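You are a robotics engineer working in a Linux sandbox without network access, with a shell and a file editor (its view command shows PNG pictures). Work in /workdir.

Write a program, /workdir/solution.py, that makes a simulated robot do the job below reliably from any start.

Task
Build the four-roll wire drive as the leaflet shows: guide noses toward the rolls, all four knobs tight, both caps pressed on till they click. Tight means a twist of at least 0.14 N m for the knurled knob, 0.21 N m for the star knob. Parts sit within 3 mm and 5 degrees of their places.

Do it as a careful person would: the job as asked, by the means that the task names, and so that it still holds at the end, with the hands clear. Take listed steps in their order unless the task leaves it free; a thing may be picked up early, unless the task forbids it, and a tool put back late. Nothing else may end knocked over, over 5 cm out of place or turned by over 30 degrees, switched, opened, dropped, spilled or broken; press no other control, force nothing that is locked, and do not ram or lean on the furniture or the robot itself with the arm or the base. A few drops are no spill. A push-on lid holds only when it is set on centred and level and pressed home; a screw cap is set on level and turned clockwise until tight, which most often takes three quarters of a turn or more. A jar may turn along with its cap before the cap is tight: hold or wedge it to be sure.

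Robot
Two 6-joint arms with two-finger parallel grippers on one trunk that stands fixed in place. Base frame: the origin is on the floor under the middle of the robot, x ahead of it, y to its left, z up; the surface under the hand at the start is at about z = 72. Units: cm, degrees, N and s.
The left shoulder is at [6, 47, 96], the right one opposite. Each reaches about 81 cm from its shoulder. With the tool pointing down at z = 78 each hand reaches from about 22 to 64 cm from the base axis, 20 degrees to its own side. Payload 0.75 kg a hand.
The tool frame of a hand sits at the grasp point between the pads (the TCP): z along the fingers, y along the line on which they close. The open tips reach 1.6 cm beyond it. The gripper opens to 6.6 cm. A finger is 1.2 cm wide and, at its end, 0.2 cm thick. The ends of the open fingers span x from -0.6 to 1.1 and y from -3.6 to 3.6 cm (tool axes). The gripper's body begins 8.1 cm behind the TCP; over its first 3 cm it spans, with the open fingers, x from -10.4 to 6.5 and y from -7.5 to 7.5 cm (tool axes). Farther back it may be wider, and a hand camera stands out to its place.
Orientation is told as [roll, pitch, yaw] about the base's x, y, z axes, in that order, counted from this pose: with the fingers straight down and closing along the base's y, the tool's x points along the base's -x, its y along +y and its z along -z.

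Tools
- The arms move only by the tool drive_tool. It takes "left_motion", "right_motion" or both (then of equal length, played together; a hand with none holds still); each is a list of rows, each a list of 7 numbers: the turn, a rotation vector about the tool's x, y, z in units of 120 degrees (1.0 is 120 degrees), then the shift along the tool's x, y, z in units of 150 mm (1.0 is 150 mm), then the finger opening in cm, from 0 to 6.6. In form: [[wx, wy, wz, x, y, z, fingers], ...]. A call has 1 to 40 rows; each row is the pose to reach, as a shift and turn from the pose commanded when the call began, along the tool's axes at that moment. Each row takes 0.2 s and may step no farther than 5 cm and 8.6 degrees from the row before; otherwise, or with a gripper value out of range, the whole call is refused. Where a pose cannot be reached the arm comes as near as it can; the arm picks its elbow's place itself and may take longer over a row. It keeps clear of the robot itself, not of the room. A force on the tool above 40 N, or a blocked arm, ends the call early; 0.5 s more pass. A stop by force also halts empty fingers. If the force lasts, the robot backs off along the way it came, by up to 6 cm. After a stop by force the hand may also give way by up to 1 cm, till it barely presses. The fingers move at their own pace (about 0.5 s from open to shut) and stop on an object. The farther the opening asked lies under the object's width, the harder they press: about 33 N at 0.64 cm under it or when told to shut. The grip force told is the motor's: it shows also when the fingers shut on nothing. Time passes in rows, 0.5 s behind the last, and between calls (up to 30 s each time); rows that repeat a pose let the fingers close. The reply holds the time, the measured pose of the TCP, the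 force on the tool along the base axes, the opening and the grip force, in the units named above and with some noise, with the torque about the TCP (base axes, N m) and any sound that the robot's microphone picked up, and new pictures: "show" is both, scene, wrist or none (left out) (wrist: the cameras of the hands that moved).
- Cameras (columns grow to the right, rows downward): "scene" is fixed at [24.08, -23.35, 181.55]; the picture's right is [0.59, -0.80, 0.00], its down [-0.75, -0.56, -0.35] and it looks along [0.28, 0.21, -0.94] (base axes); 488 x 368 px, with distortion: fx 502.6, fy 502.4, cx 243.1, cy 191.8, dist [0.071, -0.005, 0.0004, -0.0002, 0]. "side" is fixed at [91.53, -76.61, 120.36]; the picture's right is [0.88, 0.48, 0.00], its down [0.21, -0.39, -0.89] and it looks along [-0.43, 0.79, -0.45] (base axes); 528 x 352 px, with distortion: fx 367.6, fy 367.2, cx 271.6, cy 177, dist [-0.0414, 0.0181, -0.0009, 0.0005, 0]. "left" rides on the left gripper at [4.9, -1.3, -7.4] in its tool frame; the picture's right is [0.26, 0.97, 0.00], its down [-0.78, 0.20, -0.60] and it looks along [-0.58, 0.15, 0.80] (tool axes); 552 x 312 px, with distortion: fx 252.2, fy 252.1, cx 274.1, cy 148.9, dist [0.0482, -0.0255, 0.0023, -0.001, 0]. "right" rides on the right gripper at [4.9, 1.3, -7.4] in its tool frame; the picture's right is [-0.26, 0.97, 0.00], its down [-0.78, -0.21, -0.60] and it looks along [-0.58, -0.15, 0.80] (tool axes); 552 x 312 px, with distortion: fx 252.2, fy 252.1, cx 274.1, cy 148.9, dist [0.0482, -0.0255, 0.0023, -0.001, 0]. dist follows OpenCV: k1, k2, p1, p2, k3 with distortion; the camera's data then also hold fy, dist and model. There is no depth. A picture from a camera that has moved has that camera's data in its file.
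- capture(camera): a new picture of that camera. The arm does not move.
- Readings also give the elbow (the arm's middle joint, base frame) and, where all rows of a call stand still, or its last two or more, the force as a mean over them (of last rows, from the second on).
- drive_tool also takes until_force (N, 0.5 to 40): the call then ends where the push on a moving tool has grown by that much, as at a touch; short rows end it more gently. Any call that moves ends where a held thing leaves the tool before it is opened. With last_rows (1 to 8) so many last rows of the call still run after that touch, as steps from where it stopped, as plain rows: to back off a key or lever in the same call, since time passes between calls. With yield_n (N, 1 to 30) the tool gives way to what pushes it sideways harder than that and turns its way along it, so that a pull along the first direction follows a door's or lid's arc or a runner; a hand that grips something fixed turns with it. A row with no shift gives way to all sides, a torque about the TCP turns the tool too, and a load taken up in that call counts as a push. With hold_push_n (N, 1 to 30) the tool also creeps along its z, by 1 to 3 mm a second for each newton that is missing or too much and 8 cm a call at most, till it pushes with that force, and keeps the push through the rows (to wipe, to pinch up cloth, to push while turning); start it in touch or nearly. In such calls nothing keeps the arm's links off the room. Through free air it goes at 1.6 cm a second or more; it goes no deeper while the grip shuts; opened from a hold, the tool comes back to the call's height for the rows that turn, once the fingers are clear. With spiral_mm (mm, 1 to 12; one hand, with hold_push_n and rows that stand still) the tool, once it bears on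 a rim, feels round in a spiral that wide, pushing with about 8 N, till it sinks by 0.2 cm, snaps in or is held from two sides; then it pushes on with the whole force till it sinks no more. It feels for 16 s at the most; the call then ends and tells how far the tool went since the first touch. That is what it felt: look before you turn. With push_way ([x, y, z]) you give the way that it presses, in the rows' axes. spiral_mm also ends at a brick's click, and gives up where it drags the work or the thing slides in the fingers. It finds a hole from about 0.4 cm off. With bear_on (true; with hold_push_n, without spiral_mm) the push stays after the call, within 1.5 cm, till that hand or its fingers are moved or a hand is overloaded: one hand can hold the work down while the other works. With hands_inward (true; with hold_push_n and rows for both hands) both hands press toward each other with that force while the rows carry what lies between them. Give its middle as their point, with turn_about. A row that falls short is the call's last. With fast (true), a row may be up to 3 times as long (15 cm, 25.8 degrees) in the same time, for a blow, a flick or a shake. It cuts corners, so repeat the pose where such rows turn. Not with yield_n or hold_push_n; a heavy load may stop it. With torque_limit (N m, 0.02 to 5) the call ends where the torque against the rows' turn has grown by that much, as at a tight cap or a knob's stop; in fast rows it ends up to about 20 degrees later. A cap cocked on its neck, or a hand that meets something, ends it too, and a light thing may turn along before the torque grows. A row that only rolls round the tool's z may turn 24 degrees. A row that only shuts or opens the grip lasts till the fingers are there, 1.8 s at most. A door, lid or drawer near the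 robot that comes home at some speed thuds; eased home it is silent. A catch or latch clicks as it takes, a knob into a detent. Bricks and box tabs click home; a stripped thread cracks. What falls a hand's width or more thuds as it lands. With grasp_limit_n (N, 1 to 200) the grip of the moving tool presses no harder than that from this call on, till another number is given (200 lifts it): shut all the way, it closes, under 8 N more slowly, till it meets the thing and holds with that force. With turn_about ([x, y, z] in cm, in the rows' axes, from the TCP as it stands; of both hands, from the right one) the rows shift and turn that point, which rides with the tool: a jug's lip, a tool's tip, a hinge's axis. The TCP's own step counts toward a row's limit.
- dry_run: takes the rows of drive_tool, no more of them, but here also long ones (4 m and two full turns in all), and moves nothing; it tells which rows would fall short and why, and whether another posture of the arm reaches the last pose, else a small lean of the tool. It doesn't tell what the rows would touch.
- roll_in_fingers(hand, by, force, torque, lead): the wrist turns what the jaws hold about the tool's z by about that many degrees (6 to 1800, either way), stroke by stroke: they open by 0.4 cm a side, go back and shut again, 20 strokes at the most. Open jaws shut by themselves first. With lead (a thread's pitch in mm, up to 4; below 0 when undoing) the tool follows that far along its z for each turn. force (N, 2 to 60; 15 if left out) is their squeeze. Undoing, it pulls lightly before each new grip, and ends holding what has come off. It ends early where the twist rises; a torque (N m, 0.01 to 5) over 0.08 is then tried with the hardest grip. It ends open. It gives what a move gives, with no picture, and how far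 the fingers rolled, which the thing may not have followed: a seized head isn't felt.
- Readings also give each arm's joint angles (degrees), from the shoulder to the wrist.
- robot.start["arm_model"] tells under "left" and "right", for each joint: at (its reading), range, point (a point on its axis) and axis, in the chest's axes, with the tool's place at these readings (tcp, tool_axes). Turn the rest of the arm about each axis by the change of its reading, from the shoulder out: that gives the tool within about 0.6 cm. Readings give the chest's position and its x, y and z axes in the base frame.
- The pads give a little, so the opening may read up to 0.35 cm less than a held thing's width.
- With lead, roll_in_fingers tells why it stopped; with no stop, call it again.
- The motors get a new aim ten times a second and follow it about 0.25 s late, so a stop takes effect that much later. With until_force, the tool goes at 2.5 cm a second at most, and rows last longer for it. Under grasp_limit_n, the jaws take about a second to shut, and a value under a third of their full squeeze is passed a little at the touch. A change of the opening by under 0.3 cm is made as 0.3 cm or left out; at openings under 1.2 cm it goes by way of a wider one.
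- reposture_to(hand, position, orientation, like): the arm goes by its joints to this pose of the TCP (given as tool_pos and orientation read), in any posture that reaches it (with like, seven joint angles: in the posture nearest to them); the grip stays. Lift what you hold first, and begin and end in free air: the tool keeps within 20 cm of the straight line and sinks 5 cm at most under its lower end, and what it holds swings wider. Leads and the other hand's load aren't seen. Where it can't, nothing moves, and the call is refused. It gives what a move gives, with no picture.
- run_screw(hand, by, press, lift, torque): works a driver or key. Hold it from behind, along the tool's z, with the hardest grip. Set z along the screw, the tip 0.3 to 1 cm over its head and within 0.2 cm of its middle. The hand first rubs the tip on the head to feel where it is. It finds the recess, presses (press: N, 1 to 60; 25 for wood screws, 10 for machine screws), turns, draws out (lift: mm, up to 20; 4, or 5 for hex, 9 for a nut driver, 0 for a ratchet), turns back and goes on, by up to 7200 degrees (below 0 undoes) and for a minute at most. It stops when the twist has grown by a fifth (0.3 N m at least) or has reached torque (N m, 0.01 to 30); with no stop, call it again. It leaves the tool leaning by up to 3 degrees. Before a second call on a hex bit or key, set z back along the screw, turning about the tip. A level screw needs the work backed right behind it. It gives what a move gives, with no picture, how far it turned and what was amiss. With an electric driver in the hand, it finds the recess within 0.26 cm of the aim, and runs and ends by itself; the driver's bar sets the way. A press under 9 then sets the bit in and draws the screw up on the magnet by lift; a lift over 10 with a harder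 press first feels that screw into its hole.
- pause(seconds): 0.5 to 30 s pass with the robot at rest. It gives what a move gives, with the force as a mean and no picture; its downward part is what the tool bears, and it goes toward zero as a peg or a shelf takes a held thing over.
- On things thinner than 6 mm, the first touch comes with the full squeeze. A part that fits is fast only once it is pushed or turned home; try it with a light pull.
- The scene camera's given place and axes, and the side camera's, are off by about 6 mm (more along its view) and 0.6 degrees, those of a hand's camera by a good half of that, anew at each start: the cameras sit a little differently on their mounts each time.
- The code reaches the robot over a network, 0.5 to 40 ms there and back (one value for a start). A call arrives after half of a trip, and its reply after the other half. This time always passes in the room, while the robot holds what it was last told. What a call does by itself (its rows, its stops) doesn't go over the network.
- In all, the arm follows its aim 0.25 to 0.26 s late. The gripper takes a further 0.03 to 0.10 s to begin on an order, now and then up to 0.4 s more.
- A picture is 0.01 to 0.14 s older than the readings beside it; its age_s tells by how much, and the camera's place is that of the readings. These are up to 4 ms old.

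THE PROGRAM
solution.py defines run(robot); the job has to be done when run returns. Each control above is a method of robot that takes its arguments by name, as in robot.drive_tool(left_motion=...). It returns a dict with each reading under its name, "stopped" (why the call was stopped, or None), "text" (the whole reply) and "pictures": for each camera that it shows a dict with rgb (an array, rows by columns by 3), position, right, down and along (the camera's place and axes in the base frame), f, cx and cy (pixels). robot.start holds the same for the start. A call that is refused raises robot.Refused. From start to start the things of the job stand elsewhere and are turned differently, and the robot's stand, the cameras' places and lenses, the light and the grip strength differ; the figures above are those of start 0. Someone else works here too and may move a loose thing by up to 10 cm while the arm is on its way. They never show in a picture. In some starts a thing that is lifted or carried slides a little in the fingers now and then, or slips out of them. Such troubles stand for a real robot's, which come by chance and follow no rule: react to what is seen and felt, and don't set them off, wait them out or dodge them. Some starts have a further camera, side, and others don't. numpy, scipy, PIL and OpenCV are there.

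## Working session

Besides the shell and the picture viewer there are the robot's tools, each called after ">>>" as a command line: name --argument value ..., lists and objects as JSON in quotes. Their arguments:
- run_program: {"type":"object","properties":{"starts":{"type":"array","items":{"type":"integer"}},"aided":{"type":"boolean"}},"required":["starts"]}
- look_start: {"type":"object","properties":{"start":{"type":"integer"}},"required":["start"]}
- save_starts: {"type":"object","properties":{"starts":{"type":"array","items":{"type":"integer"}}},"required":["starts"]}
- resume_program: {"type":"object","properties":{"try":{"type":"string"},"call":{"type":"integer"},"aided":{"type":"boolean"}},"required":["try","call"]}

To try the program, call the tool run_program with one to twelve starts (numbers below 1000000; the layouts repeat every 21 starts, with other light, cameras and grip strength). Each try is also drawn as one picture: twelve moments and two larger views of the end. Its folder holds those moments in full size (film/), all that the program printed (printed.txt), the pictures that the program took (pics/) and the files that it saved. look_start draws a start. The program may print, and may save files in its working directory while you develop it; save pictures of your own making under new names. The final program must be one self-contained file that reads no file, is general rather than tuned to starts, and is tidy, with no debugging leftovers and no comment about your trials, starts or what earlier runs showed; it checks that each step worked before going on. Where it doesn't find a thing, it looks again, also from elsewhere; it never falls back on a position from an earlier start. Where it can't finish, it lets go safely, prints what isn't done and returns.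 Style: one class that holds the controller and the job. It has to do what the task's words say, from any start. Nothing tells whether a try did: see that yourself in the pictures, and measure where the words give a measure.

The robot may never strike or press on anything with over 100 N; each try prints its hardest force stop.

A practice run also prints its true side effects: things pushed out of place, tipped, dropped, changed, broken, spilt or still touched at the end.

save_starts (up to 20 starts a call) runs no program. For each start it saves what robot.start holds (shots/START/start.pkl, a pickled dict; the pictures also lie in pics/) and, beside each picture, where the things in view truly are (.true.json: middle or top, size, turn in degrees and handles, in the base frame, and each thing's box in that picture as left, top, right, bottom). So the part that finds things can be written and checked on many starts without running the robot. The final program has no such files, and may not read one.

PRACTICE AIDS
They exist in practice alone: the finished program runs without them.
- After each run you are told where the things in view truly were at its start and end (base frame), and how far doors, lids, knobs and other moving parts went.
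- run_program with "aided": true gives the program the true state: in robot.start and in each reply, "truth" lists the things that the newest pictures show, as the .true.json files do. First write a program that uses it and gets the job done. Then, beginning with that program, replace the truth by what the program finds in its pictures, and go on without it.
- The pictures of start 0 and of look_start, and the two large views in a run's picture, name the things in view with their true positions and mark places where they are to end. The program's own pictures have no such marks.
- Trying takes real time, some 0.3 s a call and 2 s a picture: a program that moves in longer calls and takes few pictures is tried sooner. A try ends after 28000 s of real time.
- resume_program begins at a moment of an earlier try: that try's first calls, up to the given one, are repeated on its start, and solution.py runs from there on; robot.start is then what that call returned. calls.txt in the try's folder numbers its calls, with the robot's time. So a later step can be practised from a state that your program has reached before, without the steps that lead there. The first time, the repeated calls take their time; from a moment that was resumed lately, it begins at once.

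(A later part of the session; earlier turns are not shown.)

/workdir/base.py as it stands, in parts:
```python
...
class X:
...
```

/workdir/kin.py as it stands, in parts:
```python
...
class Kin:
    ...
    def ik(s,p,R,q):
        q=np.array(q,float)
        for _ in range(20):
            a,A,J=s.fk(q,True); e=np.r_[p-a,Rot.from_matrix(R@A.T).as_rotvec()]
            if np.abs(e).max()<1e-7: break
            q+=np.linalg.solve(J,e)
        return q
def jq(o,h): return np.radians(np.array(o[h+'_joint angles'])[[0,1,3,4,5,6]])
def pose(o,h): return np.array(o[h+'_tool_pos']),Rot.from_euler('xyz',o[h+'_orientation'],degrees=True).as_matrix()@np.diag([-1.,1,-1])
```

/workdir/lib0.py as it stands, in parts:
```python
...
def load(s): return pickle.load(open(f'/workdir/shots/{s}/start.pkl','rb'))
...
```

```bash
cd /workdir; python3 -c "
from kin import *
import pickle
np.set_printoptions(precision=2,suppress=True,linewidth=200)
L=pickle.load(open('runs/005_start0/log.pkl','rb'))
K={h:Kin(L[0][2]['arm_model'][h]) for h in ('left','right')}
prev={h:jq(L[0][2],h) for h in K}
for i,(n,k,o) in enumerate(L):
    if n!='drive_tool': continue
    h='left' if 'left_motion' in k else 'right'
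    q=jq(o,h);p,R=pose(o,h)
    qr=K[h].ik(p,R,q);qc=K[h].ik(*k['cmd'][h],q)
    ex=[l for l in o['text'].split('\n') if l.split(':')[0] not in L[0][2] ]
    if 116<=i<126 or 43<=i<115: print(i,(p-k['cmd'][h][0]),'lag',np.degrees(qr-qc),'dq',np.degrees(qr-prev[h]).round(1),*ex)
    prev[h]=qr
"
```

```text
43 [-0.25 -0.29 -0.37] lag [-0.08  0.32 -0.27  0.18  1.45 -0.11] dq [ 0.2  0.3 -0.6 -0.1  0.1  0. ] right joints allow a turn about the tool's z of: [170.0, -170.0]
44 [-0.41 -0.25 -0.4 ] lag [0.07 0.16 0.09 0.08 1.26 0.1 ] dq [ 0.   0.1 -0.2 -0.   0.1  0. ] right joints allow a turn about the tool's z of: [170.0, -170.0]
45 [-0.5  -0.11 -0.39] lag [ 0.22  0.21 -0.03  0.1   1.32  0.04] dq [-0.   0.3 -0.7  0.1  0.3 -0.3] right joints allow a turn about the tool's z of: [170.0, -170.0]
46 [-0.63 -0.04 -0.36] lag [ 0.35  0.14  0.01  0.14  1.45 -0.06] dq [-0.   0.2 -0.5  0.1  0.4 -0.3] right joints allow a turn about the tool's z of: [170.0, -170.0]
47 [-0.74  0.03 -0.44] lag [0.48 0.13 0.19 0.06 1.28 0.13] dq [-0.   0.3 -0.4  0.   0.1 -0. ] right joints allow a turn about the tool's z of: [170.0, -170.0]
48 [-0.78  0.   -0.39] lag [ 0.49 -0.07  0.49  0.05  1.08  0.14] dq [-0.1  0.1 -0.3  0.1  0.1 -0.2] right joints allow a turn about the tool's z of: [170.0, -170.0]
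49 [-0.56 -0.01 -0.37] lag [ 0.32  0.24 -0.13  0.15  1.39 -0.09] dq [-0.  0. -0.  0.  0. -0.] right joints allow a turn about the tool's z of: [170.0, -170.0]
50 [-0.35 -0.01 -0.4 ] lag [ 0.16  0.53 -0.58  0.24  1.45 -0.29] dq [-0.  -0.   0.1  0.  -0.2 -0. ] right joints allow a turn about the tool's z of: [170.0, -170.0]
51 [-0.29 -0.19 -0.76] lag [-0.01  0.87 -0.59  0.26  1.52 -0.55] dq [-0.   0.   0.5 -0.1 -0.2 -0.1] right joints allow a turn about the tool's z of: [170.0, -170.0]
52 [-0.22 -0.33 -1.09] lag [-0.17  1.15 -0.5   0.36  1.34 -0.78] dq [-0.  -0.   0.6  0.  -0.4 -0. ] right joints allow a turn about the tool's z of: [170.0, -170.0]
53 [-0.17 -0.47 -1.39] lag [-0.29  1.44 -0.5   0.33  1.35 -0.69] dq [ 0.  -0.   0.5 -0.1 -0.2  0.3] right joints allow a turn about the tool's z of: [170.0, -170.0]
54 [-0.16 -0.47 -1.54] lag [-0.3   1.69 -0.7   0.36  1.51 -0.71] dq [ 0.1 -0.   0.3 -0.1 -0.1  0.2] right joints allow a turn about the tool's z of: [170.0, -170.0]
55 [-0.07 -0.46 -1.58] lag [-0.37  1.87 -0.94  0.4   1.57 -0.8 ] dq [ 0.1 -0.1  0.3 -0.1 -0.2  0.1] right joints allow a turn about the tool's z of: [170.0, -170.0]
56 [-0.07 -0.47 -1.51] lag [-0.38  1.79 -0.94  0.42  1.64 -0.82] dq [ 0.1 -0.4  0.5 -0.1 -0.2  0.2] right joints allow a turn about the tool's z of: [170.0, -170.0]
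57 [-0.07 -0.47 -1.49] lag [-0.38  1.77 -0.94  0.44  1.66 -0.84] dq [ 0.2 -0.3  0.5 -0.1 -0.2  0.2] right joints allow a turn about the tool's z of: [170.0, -170.0]
58 [-0.07 -0.47 -1.49] lag [-0.38  1.77 -0.92  0.45  1.65 -0.85] dq [ 0.2 -0.3  0.5 -0.1 -0.2  0.2] right joints allow a turn about the tool's z of: [170.0, -170.0]
59 [-0.12 -0.49 -1.51] lag [-0.35  1.69 -0.72  0.39  1.53 -0.68] dq [ 0.2 -0.4  0.7 -0.2 -0.4  0.4] right joints allow a turn about the tool's z of: [170.0, -170.0]
60 [-0.1  -0.51 -1.46] lag [-0.38  1.64 -0.74  0.42  1.58 -0.74] dq [ 0.1 -0.3  0.5 -0.1 -0.2  0.2] right joints allow a turn about the tool's z of: [170.0, -170.0]
61 [-0.3  -0.5  -1.47] lag [-0.21  1.34 -0.13  0.31  1.18 -0.5 ] dq [ 0.  -0.   0.1 -0.  -0.2  0. ] right joints allow a turn about the tool's z of: [170.0, -170.0]
62 [-0.53 -0.52 -1.47] lag [-0.05  1.04  0.4   0.21  1.06 -0.27] dq [ 0.  -0.   0.   0.   0.1  0. ] right joints allow a turn about the tool's z of: [170.0, -170.0]
63 [-0.6  -0.38 -1.2 ] lag [ 0.08  0.79  0.35  0.26  1.16 -0.2 ] dq [-0.   0.  -0.6  0.2  0.3 -0.1] right joints allow a turn about the tool's z of: [170.0, -170.0]
64 [-0.64 -0.21 -0.88] lag [0.25 0.49 0.36 0.14 1.05 0.05] dq [ 0.  -0.  -0.5 -0.   0.1  0. ] right joints allow a turn about the tool's z of: [170.0, -170.0]
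65 [-0.73 -0.11 -0.6 ] lag [0.4  0.16 0.44 0.04 1.1  0.25] dq [-0.  -0.  -0.4 -0.   0.3 -0. ] right joints allow a turn about the tool's z of: [170.0, -170.0]
66 [-0.74  0.05 -0.39] lag [0.51 0.08 0.21 0.08 1.21 0.13] dq [-0.   0.2 -0.8  0.1  0.4 -0.3] right joints allow a turn about the tool's z of: [170.0, -170.0]
67 [-0.69 -0.13 -0.31] lag [ 0.32 -0.16  0.48  0.19  1.17 -0.11] dq [-0.   0.  -0.2  0.   0.2 -0. ] right joints allow a turn about the tool's z of: [170.0, -170.0]
68 [-0.53 -0.18 -0.36] lag [ 0.18  0.05  0.21  0.22  1.24 -0.18] dq [ 0.   0.5 -0.8 -0.1  0.3  0.1] right joints allow a turn about the tool's z of: [170.0, -170.0]
69 [-0.39 -0.27 -0.38] lag [-0.02  0.14  0.07  0.39  1.28 -0.57] dq [-0.   0.4 -0.7  0.1  0.3 -0.2] right joints allow a turn about the tool's z of: [170.0, -170.0]
70 [-0.25 -0.36 -0.34] lag [-0.16  0.25 -0.23  0.34  1.58 -0.66] dq [ 0.   0.4 -0.8 -0.1  0.5  0.1] right joints allow a turn about the tool's z of: [170.0, -170.0]
71 [-0.2  -0.49 -0.44] lag [-0.27  0.22  0.03  0.3   1.35 -0.54] dq [ 0.   0.3 -0.3 -0.1  0.   0.3] right joints allow a turn about the tool's z of: [170.0, -170.0]
72 [-0.2  -0.45 -0.37] lag [-0.23  0.16  0.02  0.28  1.32 -0.5 ] dq [ 0.2  0.2 -0.6 -0.1  0.2  0.2] right joints allow a turn about the tool's z of: [170.0, -170.0]
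73 [-0.21 -0.23 -0.37] lag [-0.05  0.46 -0.55  0.18  1.58 -0.27] dq [ 0.  0. -0. -0.  0.  0.] right joints allow a turn about the tool's z of: [170.0, -170.0]
74 [-0.19 -0.   -0.36] lag [ 0.1   0.76 -1.09  0.14  1.73 -0.2 ] dq [-0.   0.  -0.   0.1 -0.1 -0.1] right joints allow a turn about the tool's z of: [170.0, -170.0]
75 [-0.46 -0.05 -0.94] lag [ 0.24  1.01 -0.52  0.16  1.4   0.02] dq [-0.  -0.   1.1  0.1 -0.6  0. ] right joints allow a turn about the tool's z of: [170.0, -170.0]
76 [-0.59  0.04 -1.22] lag [ 0.39  1.34 -0.63  0.13  1.49  0.09] dq [-0.   0.   0.4  0.1 -0.2 -0.1] right joints allow a turn about the tool's z of: [170.0, -170.0]
77 [-0.65  0.05 -1.46] lag [ 0.43  1.57 -0.62  0.16  1.45  0.01] dq [-0.1 -0.   0.5  0.1 -0.3 -0.3] right joints allow a turn about the tool's z of: [170.0, -170.0]
78 [-0.7   0.05 -1.63] lag [ 0.47  1.69 -0.51  0.13  1.32  0.07] dq [-0.1 -0.2  0.6  0.1 -0.4 -0.2] right joints allow a turn about the tool's z of: [170.0, -170.0]
79 [-0.69  0.   -1.55] lag [ 0.42  1.57 -0.44  0.15  1.37  0.02] dq [-0.2 -0.4  0.6  0.1 -0.2 -0.3] right joints allow a turn about the tool's z of: [170.0, -170.0]
80 [-0.67  0.11 -1.56] lag [ 0.48  1.75 -0.76  0.16  1.51 -0.03] dq [-0.1 -0.1  0.2  0.1 -0.1 -0.3] right joints allow a turn about the tool's z of: [170.0, -170.0]
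81 [-0.71  0.08 -1.56] lag [ 0.49  1.65 -0.56  0.14  1.41 -0.01] dq [-0.2 -0.4  0.7  0.1 -0.3 -0.2] right joints allow a turn about the tool's z of: [170.0, -170.0]
82 [-0.64  0.08 -1.54] lag [ 0.46  1.73 -0.75  0.09  1.52  0.08] dq [-0.2 -0.2  0.3  0.1 -0.1 -0.1] right joints allow a turn about the tool's z of: [170.0, -170.0]
83 [-0.7   0.07 -1.54] lag [ 0.48  1.63 -0.56  0.12  1.43 -0.01] dq [-0.1 -0.4  0.7  0.1 -0.3 -0.3] right joints allow a turn about the tool's z of: [170.0, -170.0]
84 [-0.64  0.14 -1.48] lag [ 0.51  1.7  -0.78  0.04  1.48  0.17] dq [-0.1 -0.2  0.3  0.  -0.2 -0. ] right joints allow a turn about the tool's z of: [170.0, -170.0]
85 [-0.64 -0.06 -1.47] lag [ 0.34  1.43 -0.31  0.14  1.27 -0.06] dq [-0. -0. -0.  0.  0. -0.] right joints allow a turn about the tool's z of: [170.0, -170.0]
86 [-0.63 -0.26 -1.4 ] lag [ 0.17  1.18 -0.01  0.25  1.33 -0.3 ] dq [-0.   0.  -0.2  0.   0.3 -0. ] right joints allow a turn about the tool's z of: [170.0, -170.0]
87 [-0.57 -0.39 -1.28] lag [ 0.02  0.94  0.21  0.35  1.25 -0.5 ] dq [ 0.   0.  -0.3 -0.   0.1  0. ] right joints allow a turn about the tool's z of: [170.0, -170.0]
88 [-0.39 -0.45 -0.95] lag [-0.14  0.68  0.08  0.35  1.33 -0.75] dq [ 0.   0.  -0.6 -0.1  0.3 -0. ] right joints allow a turn about the tool's z of: [170.0, -170.0]
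89 [-0.2  -0.51 -0.62] lag [-0.3   0.4   0.04  0.34  1.26 -0.7 ] dq [ 0.  -0.  -0.5 -0.1  0.2  0.3] right joints allow a turn about the tool's z of: [170.0, -170.0]
90 [-0.26 -0.52 -0.43] lag [-0.27  0.09  0.25  0.32  1.26 -0.65] dq [ 0.2 -0.  -0.3 -0.1  0.2  0.3] right joints allow a turn about the tool's z of: [170.0, -170.0]
91 [-0.3  -0.53 -0.63] lag [-0.24  0.28  0.25  0.31  1.27 -0.62] dq [ 0.   0.  -0.1 -0.   0.3  0. ] right joints allow a turn about the tool's z of: [170.0, -170.0]
92 [-0.27 -0.53 -0.69] lag [-0.27  0.37  0.21  0.32  1.22 -0.65] dq [-0.  -0.1 -0.2  0.   0.2 -0. ] right joints allow a turn about the tool's z of: [170.0, -170.0]
93 [-0.31 -0.56 -0.91] lag [-0.26  0.55  0.27  0.32  1.18 -0.64] dq [ 0.   0.  -0.1  0.   0.2  0. ] right joints allow a turn about the tool's z of: [170.0, -170.0]
94 [-0.36 -0.56 -1.1 ] lag [-0.23  0.72  0.28  0.3   1.19 -0.59] dq [ 0.   0.  -0.1 -0.   0.3  0. ] right joints allow a turn about the tool's z of: [170.0, -170.0]
95 [-0.29 -0.5  -1.13] lag [-0.23  0.93 -0.04  0.3   1.31 -0.6 ] dq [-0.   0.1 -0.4  0.   0.4 -0. ] right joints allow a turn about the tool's z of: [170.0, -170.0]
96 [-0.33 -0.54 -1.31] lag [-0.23  1.06  0.04  0.3   1.3  -0.6 ] dq [-0.  -0.  -0.1  0.   0.3 -0. ] right joints allow a turn about the tool's z of: [170.0, -170.0]
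97 [-0.31 -0.5  -1.08] lag [-0.21  0.91 -0.14  0.3   1.52 -0.58] dq [ 0.   0.  -0.  -0.  -0.1  0. ] right joints allow a turn about the tool's z of: [170.0, -170.0]
98 [-0.27 -0.44 -0.85] lag [-0.19  0.72 -0.17  0.28  1.45 -0.56] dq [ 0.  -0.   0.1 -0.  -0.4  0. ] right joints allow a turn about the tool's z of: [170.0, -170.0]
99 [-0.22 -0.38 -0.62] lag [-0.2   0.59 -0.34  0.34  1.55 -0.69] dq [-0.   0.  -0.1  0.1 -0.2 -0.1] right joints allow a turn about the tool's z of: [170.0, -170.0]
100 [-0.13 -0.31 -0.38] lag [-0.21  0.47 -0.53  0.34  1.56 -0.71] dq [-0.   0.  -0.1 -0.  -0.3 -0. ] right joints allow a turn about the tool's z of: [170.0, -170.0]
101 [-0.08 -0.24 -0.16] lag [-0.19  0.31 -0.6   0.33  1.48 -0.68] dq [ 0.  -0.   0.1 -0.  -0.4  0. ] right joints allow a turn about the tool's z of: [170.0, -170.0]
102 [-0.06 -0.21 -0.01] lag [-0.18  0.15 -0.56  0.32  1.4  -0.67] dq [ 0.   0.   0.2 -0.  -0.4  0. ] right joints allow a turn about the tool's z of: [170.0, -170.0]
103 [-0.04 -0.18  0.17] lag [-0.17  0.03 -0.67  0.31  1.54 -0.66] dq [ 0.   0.   0.  -0.  -0.1  0. ] right joints allow a turn about the tool's z of: [170.0, -170.0]
104 [-0.12 -0.22  0.16] lag [-0.14 -0.14 -0.34  0.3   1.37 -0.62] dq [ 0.  -0.   0.4 -0.  -0.4  0. ] right joints allow a turn about the tool's z of: [170.0, -170.0]
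105 [-0.12 -0.23  0.09] lag [-0.15 -0.05 -0.39  0.31  1.44 -0.63] dq [-0.   0.3  0.1  0.  -0.2 -0. ] right joints allow a turn about the tool's z of: [170.0, -170.0]
106 [-0.07 -0.22  0.17] lag [-0.18 -0.08 -0.47  0.32  1.45 -0.68] dq [-0.   0.1  0.   0.  -0.3 -0. ] right joints allow a turn about the tool's z of: [170.0, -170.0]
107 [-0.08 -0.19  0.15] lag [-0.15 -0.04 -0.5   0.31  1.44 -0.64] dq [ 0.   0.2  0.1 -0.  -0.3  0. ] right joints allow a turn about the tool's z of: [170.0, -170.0]
108 [-0.05 -0.17  0.19] lag [-0.15 -0.01 -0.65  0.31  1.55 -0.65] dq [-0.   0.2 -0.   0.  -0.2 -0. ] right joints allow a turn about the tool's z of: [170.0, -170.0]
109 [-0.11 -0.21 -0.12] lag [-0.14  0.21 -0.48  0.31  1.36 -0.63] dq [ 0.   0.1  0.1 -0.   0.1  0. ] right joints allow a turn about the tool's z of: [170.0, -170.0]
110 [-0.2  -0.29 -0.36] lag [-0.14  0.33 -0.29  0.31  1.35 -0.63] dq [ 0.  -0.1  0.1  0.   0.3 -0. ] right joints allow a turn about the tool's z of: [170.0, -170.0]
111 [-0.25 -0.34 -0.59] lag [-0.14  0.54 -0.28  0.31  1.44 -0.63] dq [-0.   0.  -0.1  0.   0.4 -0. ] right joints allow a turn about the tool's z of: [170.0, -170.0]
112 [-0.3  -0.35 -0.82] lag [-0.11  0.69 -0.12  0.3   1.23 -0.59] dq [ 0.  -0.   0.1 -0.   0.1  0. ] right joints allow a turn about the tool's z of: [170.0, -170.0]
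113 [-0.37 -0.42 -1.06] lag [-0.12  0.85 -0.    0.3   1.25 -0.6 ] dq [-0.  -0.   0.   0.   0.3 -0. ] right joints allow a turn about the tool's z of: [170.0, -170.0]
114 [-0.4  -0.44 -1.26] lag [-0.11  0.99  0.12  0.3   1.09 -0.58] dq [ 0.  -0.   0.  -0.   0.1  0. ] right joints allow a turn about the tool's z of: [170.0, -170.0]
116 [-0.16  0.61 -0.41] lag [-0.23 -0.26  0.64  1.9   0.68 -2.38] dq [ 21.3  54.8 -37.1 -48.9 -48.5  52.5] left_mean force: [-1.31, 3.19, 1.16] right_mean force: [1.78, 1.38, -0.04] left joints allow a turn about the tool's z of: [240.0, -100.0]
117 [-0.47  0.14 -0.47] lag [ 0.14  0.32 -0.26  0.56  1.47 -0.35] dq [ -8.7  13.4 -31.9  39.3  20.3 -49.2] left_mean force: [-3.54, 4.16, 0.63] right_mean force: [1.73, 1.08, 0.08] left joints allow a turn about the tool's z of: [190.0, -150.0]
118 [-0.64  0.3  -1.65] lag [ 0.37  1.33 -0.02  0.84  0.96 -1.14] dq [ 11.3  -8.   22.3 -27.7 -10.   42.4] left_mean force: [2.85, -4.95, -1.96] right_mean force: [1.64, 1.06, -0.08] left joints allow a turn about the tool's z of: [230.0, -110.0]
119 [-0.55 -0.02 -1.14] lag [ 0.4   1.01 -0.06 -1.94  0.04  2.31] dq [ -24.1  -13.9   31.1  110.5  -17.8 -156. ] left_mean force: [2.98, -2.17, -2.2] right_mean force: [1.47, 1.01, -0.36] left joints allow a turn about the tool's z of: [80.0, -270.0]
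120 [ 1.17 10.22 -0.37] lag [ -17.14  -18.94   37.69  448.09  -40.29 -477.3 ] dq [ 10.    0.4  -2.5 -36.7 -18.3  55.9] left hand out of reach, approached as far as the arm can: row 3 (row 3: the arm can't take that pose from this posture; short by 0.6 cm and 2.0 degrees) left joints allow a turn about the tool's z of: [150.0, -220.0]
121 [ 4.64 10.08 -1.59] lag [-16.99  -9.92  20.81  26.22 -17.7  -64.19] dq [ -5.1  -1.  -11.2 -34.1  33.8  32.9] left_mean force: [-0.37, -0.27, -1.6] right_mean force: [2.01, 0.98, 0.13] left joints allow a turn about the tool's z of: [170.0, -180.0]
122 [ 4.19 12.5  -1.01] lag [-18.81 -13.39  25.21  29.99 -13.12 -68.2 ] dq [  1.3  -7.    5.1   8.9   2.9 -19. ] left_mean force: [3.2, -2.7, -1.17] right_mean force: [1.33, 1.42, -0.17] left joints allow a turn about the tool's z of: [150.0, -200.0]
123 [ 8.56  5.93 -0.17] lag [-19.41  15.72 -31.78 -30.59  46.74  -2.19] dq [-20.6  20.1 -19.9  40.6  12.5 -66.6] left_mean force: [-3.23, 1.56, 1.15] right_mean force: [1.18, 1.03, 0.16] left joints allow a turn about the tool's z of: [80.0, -260.0]
124 [ 5.52  8.09 -0.28] lag [-13.29  -2.68   5.22  13.31  -0.54 -51.6 ] dq [ 16.   -3.1 -13.9 -45.7  14.2  66.1] left_mean force: [-4.13, 3.25, -0.05] right_mean force: [1.28, 1.09, -0.13] left joints allow a turn about the tool's z of: [150.0, -200.0]
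125 [ 6.27  8.85 -1.17] lag [-23.1    3.31  -5.1  -83.38  49.16  44.16] dq [ -8.   -7.8  33.8  46.  -32.8 -56.3] left_mean force: [3.63, -2.0, -1.67] right_mean force: [1.04, 0.87, 0.09] left joints allow a turn about the tool's z of: [90.0, -250.0]
```

```bash
cd /workdir; cat > view.py <<'E'
import sys,cv2,numpy as np,pickle,glob
def loadlog(run): return pickle.load(open(glob.glob(f'/workdir/runs/{run}/log.pkl')[0],'rb'))
def tile(ims,out,cols=3,scale=None,labels=None,flip=True):
    L=[]; scale=scale or 3.45/cols
    for i,im in enumerate(ims):
        if flip and im.shape[1]==552: im=im[::-1,::-1]
        H,W=int(312*scale),int(552*scale)
        s=min(W/im.shape[1],H/im.shape[0]); im=cv2.resize(im[...,::-1],None,fx=s,fy=s,interpolation=cv2.INTER_CUBIC)
        c=np.zeros((H,W,3),np.uint8); c[:im.shape[0],:im.shape[1]]=im[:H,:W]
        if labels: cv2.putText(c,str(labels[i]),(5,20),0,.6,(0,255,255),2)
        L.append(c)
    while len(L)%cols: L.append(L[0]*0)
    cv2.imwrite(out,np.vstack([np.hstack(L[i:i+cols]) for i in range(0,len(L),cols)]))
E
python3 -c "
from view import *
L=loadlog('005_start12')
I=list(range(2,22))
tile([L[i][2]['pictures']['right']['rgb'] for i in I],'tmp/a.png',4,labels=I)
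"
```

```text
(no output)
```

View /workdir/tmp/a.png

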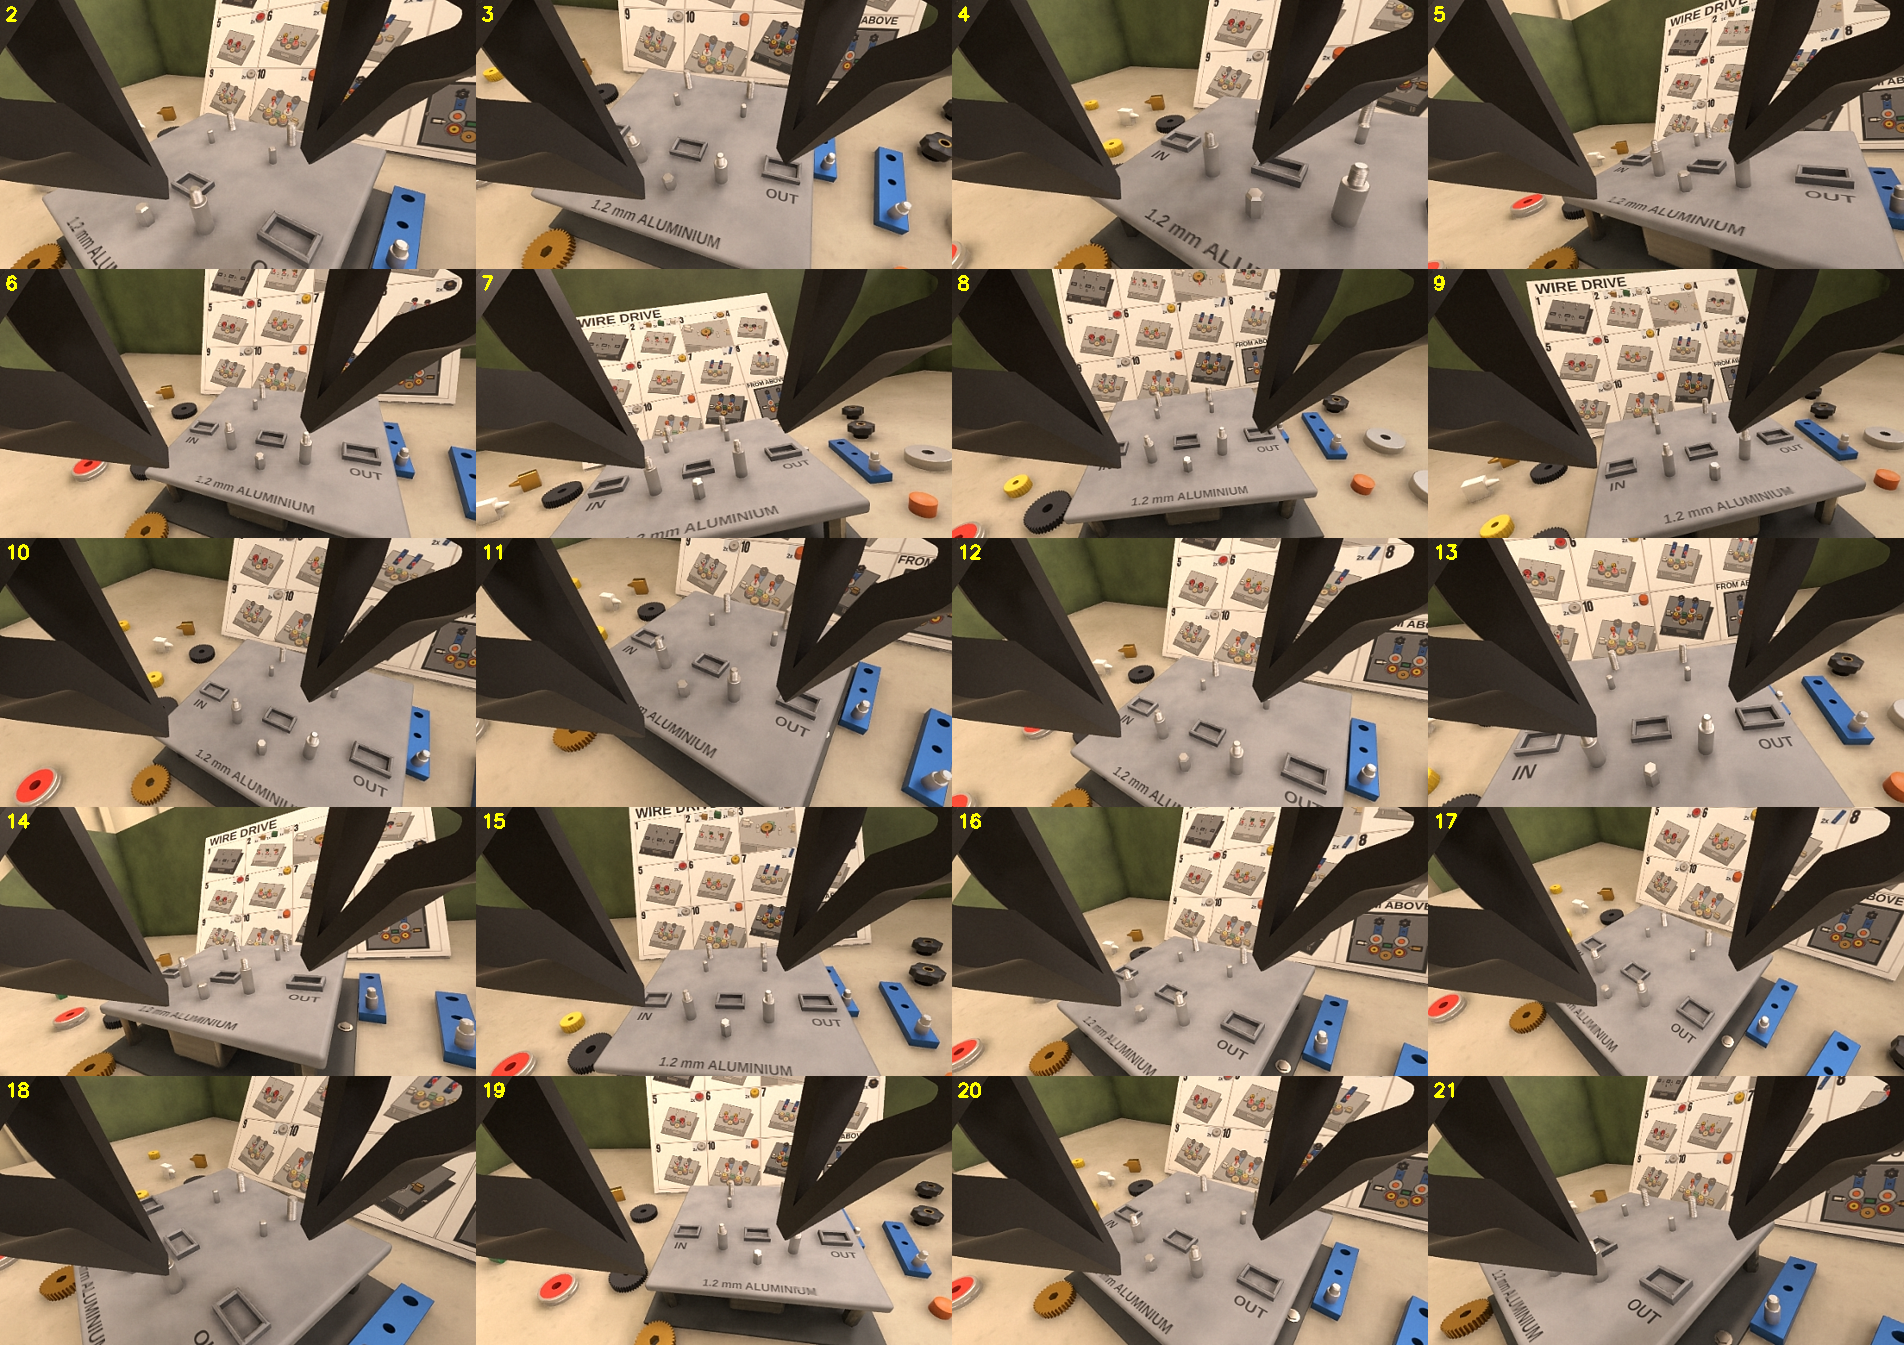

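```bash
cd /workdir; cat > vis.py <<'E'
import numpy as np, cv2
from scipy.spatial.transform import Rotation as Rot
from scipy.ndimage import map_coordinates
def rv(w): return Rot.from_rotvec(w).as_matrix()
class View:
    def __init__(s,p):
        s.rgb=p['rgb']; s.f=np.array([p['f'],p.get('fy',p['f'])]); s.c0=np.array([p['cx'],p['cy']]); s.k=np.array(p['dist'],float)
        u,_,v=np.linalg.svd(np.array([p['right'],p['down'],p['along']],float).T); s.R=u@v; s.c=np.array(p['position'],float)
        s.img=cv2.GaussianBlur(s.rgb.astype(np.float32),(0,0),.6); s.mask=None
    def pc(s,X):
        z=np.maximum(X[...,2],.05);x=X[...,0]/z;y=X[...,1]/z;r=np.minimum(x*x+y*y,2.2);k=s.k
        d=1+r*(k[0]+r*(k[1]+r*k[4]))
        return np.stack([x*d+2*k[2]*x*y+k[3]*(r+2*x*x),y*d+k[2]*(r+2*y*y)+2*k[3]*x*y],-1)*s.f+s.c0
    def proj(s,X): return s.pc((np.asarray(X,float)-s.c)@s.R)
    def ray(s,uv):
        K=np.array([[s.f[0],0,s.c0[0]],[0,s.f[1],s.c0[1]],[0,0,1]])
        n=cv2.undistortPoints(np.array(uv,float).reshape(-1,1,2),K,s.k).reshape(-1,2)
        return np.c_[n,np.ones(len(n))]@s.R.T
    def at(s,uv):
        m=uv.astype(np.float32); return cv2.remap(s.img,m[...,0],m[...,1],cv2.INTER_CUBIC,borderMode=cv2.BORDER_REPLICATE)
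def line(a,b,n):
    a=np.array(a,float);b=np.array(b,float);t=((np.arange(n)+.5)/n*.8+.1)[:,None]
    return np.c_[a+(b-a)*t,np.tile((b-a)/np.linalg.norm(b-a),(n,1))]
def ring(x,y,z,r,n,a0=0,a1=2*np.pi):
    a=a0+(a1-a0)*(np.arange(n)+.5)/n
    return np.c_[x+r*np.cos(a),y+r*np.sin(a),np.full(n,z),-np.sin(a),np.cos(a),np.zeros(n)]
def rect(x,y,a,b): return np.array([[x-a,y-b],[x+a,y-b],[x+a,y+b],[x-a,y+b]])
def ngon(x,y,r,n,a0=0): a=a0+np.arange(n)*2*np.pi/n; return np.c_[x+r*np.cos(a),y+r*np.sin(a)]
def solid(poly,z0,z1,eps=.02):
    e=np.roll(poly,-1,0)-poly;n=np.c_[e[:,1],-e[:,0]]/np.linalg.norm(e,axis=1)[:,None]
    return np.vstack([np.c_[n,np.zeros(len(n)),(n*poly).sum(1)-eps],[0,0,1,z1-eps],[0,0,-1,-z0-eps]])
def hidden(X,c,solids):
    out=np.zeros(len(X),bool);D=c-X
    for S in solids:
        a=D@S[:,:3].T;b=S[:,3]-X@S[:,:3].T
        t=b/np.where(np.abs(a)<1e-9,1e-9,a)
        out|=np.maximum(np.where(a<0,t,-1).max(1),0)<np.minimum(np.where(a>=0,t,2).min(1),1)
    return out
def loop(poly,z,n): return np.vstack([line([*poly[i-1],z],[*poly[i],z],n if np.isscalar(n) else n[i%2]) for i in range(len(poly))])
def sides(x,y,r,z0,z1,c,n):
    d=c[:2]-[x,y];a=np.arctan2(d[1],d[0]);h=np.arccos(min(1,r/np.linalg.norm(d)))
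    return np.vstack([line([x+r*np.cos(b),y+r*np.sin(b),z0],[x+r*np.cos(b),y+r*np.sin(b),z1],n) for b in (a-h,a+h)])
def normals(v,E):
    u=v.proj(E[:,:3]);t=v.proj(E[:,:3]+.01*E[:,3:6])-u;t/=np.linalg.norm(t,axis=1)[:,None]+1e-12
    return u,t,np.c_[t[:,1],-t[:,0]]
def profile(v,u,t,n,r):
    s=np.arange(-r-1,r+1.01,.5)
    P=sum(v.at(u[:,None]+n[:,None]*s[None,:,None]+t[:,None]*k) for k in (-1.,0,1.))/3
    d=(P[:,2:]-P[:,:-2]);g=np.linalg.norm(d,axis=2)/(np.linalg.norm(P[:,1:-1],axis=2)+40)
    return s[1:-1],g
def match(v,E,r,lo=.012):
    u,t,n=normals(v,E);s,g=profile(v,u,t,n,r)
    pk=(g[:,1:-1]>=g[:,2:])&(g[:,1:-1]>g[:,:-2])&(g[:,1:-1]>lo)
    sc=np.where(pk,np.sqrt(g[:,1:-1])*np.exp(-.5*(s[1:-1]/(.6*r))**2),0);i=sc.argmax(1)+1;k=np.arange(len(u))
    a,b,c=g[k,i-1],g[k,i],g[k,i+1];off=s[i]+.25*(a-c)/np.minimum(a-2*b+c,-1e-9)
    ok=sc.max(1)>0
    return u+n*np.where(ok,off,0)[:,None],n,ok,b
def inside(v,X,m=3):
    u=v.proj(X);h,w=v.rgb.shape[:2];z=(X-v.c)@v.R[:,2]
    ok=(z>1)&(u[:,0]>m)&(u[:,0]<w-1-m)&(u[:,1]>m)&(u[:,1]<h-1-m)
    if v.mask is not None:
        i=np.clip(np.round(u).astype(int),0,[w-1,h-1]);ok&=~v.mask[i[:,1],i[:,0]]
    return ok
def draw(v,Es,s=3):
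    im=cv2.resize(v.rgb,None,fx=s,fy=s,interpolation=cv2.INTER_CUBIC)
    for E,col in Es:
        if len(E)==0: continue
        u,t,n=normals(v,E)
        for a,b in zip(u,t):
            a=(a+.5)*s-.5
            cv2.line(im,tuple(((a-b*1.5)*16).astype(int).tolist()),tuple(((a+b*1.5)*16).astype(int).tolist()),col,1,cv2.LINE_AA,4)
    return im
E
cat > pm.py <<'E'
from vis import *
P0=dict(x0=-7.6,x1=11.2,hy=10.3,th=.6,py=8.3,pa=.95,pb=1.45,pw=.3,ph=.4,sx=-2.2,sy=3.6,sr=.5,sh=2.2,tr=.3,tt=3.1,mx=-4.,mr=.46,mh=1.3,nx=5.3,nr=.25,nh=1.2,ux=8.6,ur=.3,uh=2.1,ma=0.)
def plate(P,c):
    g=type('g',(),P);E=[];S=[];tag=[]
    def add(e,t): E.append(e); tag.extend([t]*len(e))
    o=rect((g.x0+g.x1)/2,0,(g.x1-g.x0)/2,g.hy)
    S.append(solid(o,-g.th,0))
    for i,(ax,sg) in enumerate([(0,-1),(1,-1),(0,1),(1,1)]):
        a,b=o[i-1],o[i]; fr=(c[ax]-a[ax])*sg>0
        add(line([*a,-g.th*fr],[*b,-g.th*fr],14),'rim')
    for y in (-g.py,0,g.py):
        A=rect(0,y,g.pa,g.pb);B=rect(0,y,g.pa-g.pw,g.pb-g.pw)
        add(loop(A,g.ph,(4,3)),'pocket');add(loop(B,g.ph,(4,2)),'pocket');add(loop(A,0,(4,3)),'pfoot')
        for sg in (-1,1):
            S.append(solid(rect(sg*(g.pa-g.pw/2),y,g.pw/2,g.pb),0,g.ph));S.append(solid(rect(0,y+sg*(g.pb-g.pw/2),g.pa,g.pw/2),0,g.ph))
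    for y in (-g.sy,g.sy):
        for x,r,z0,z1,t in ((g.sx,g.sr,0,g.sh,'shaft'),(g.sx,g.tr,g.sh,g.tt,'tip'),(g.nx,g.nr,0,g.nh,'pin'),(g.ux,g.ur,0,g.uh,'stud')):
            S.append(solid(ngon(x,y,r,16),z0,z1));add(sides(x,y,r,z0,z1,c,4),t)
            a=np.arctan2(c[1]-y,c[0]-x)
            if z0==0: add(ring(x,y,0,r,3,a-1,a+1),t)
            add(ring(x,y,z1,r-.04,3,a+np.pi-.9,a+np.pi+.9) if t!='shaft' else ring(x,y,z1-.05,r,3,a-1,a+1),t)
    H=ngon(g.mx,0,g.mr,6,g.ma);S.append(solid(H,0,g.mh))
    add(loop(H,0,1),'hex');add(loop(ngon(g.mx,0,g.mr-.06,6,g.ma),g.mh,1),'hex')
    for p in H: add(line([*p,0],[*p,g.mh],3),'hex')
    return np.vstack(E),S,np.array(tag)
E
cat > t1.py <<'E'
from pm import *
from view import *
L=loadlog('005_start12')
O=np.array([53.9,-4.1,76.9])
ims=[]
for i in (8,10,13,19):
    v=View(L[i][2]['pictures']['right']);v.c=v.c-O
    E,S,tag=plate(P0,v.c);ok=inside(v,E[:,:3])&~hidden(E[:,:3],v.c,S)
    ims.append(draw(v,[(E[ok],(0,255,0))],2)[::-1,::-1])
tile(ims,'tmp/a.png',2)
E
python3 t1.py
```

```text
(no output)
```

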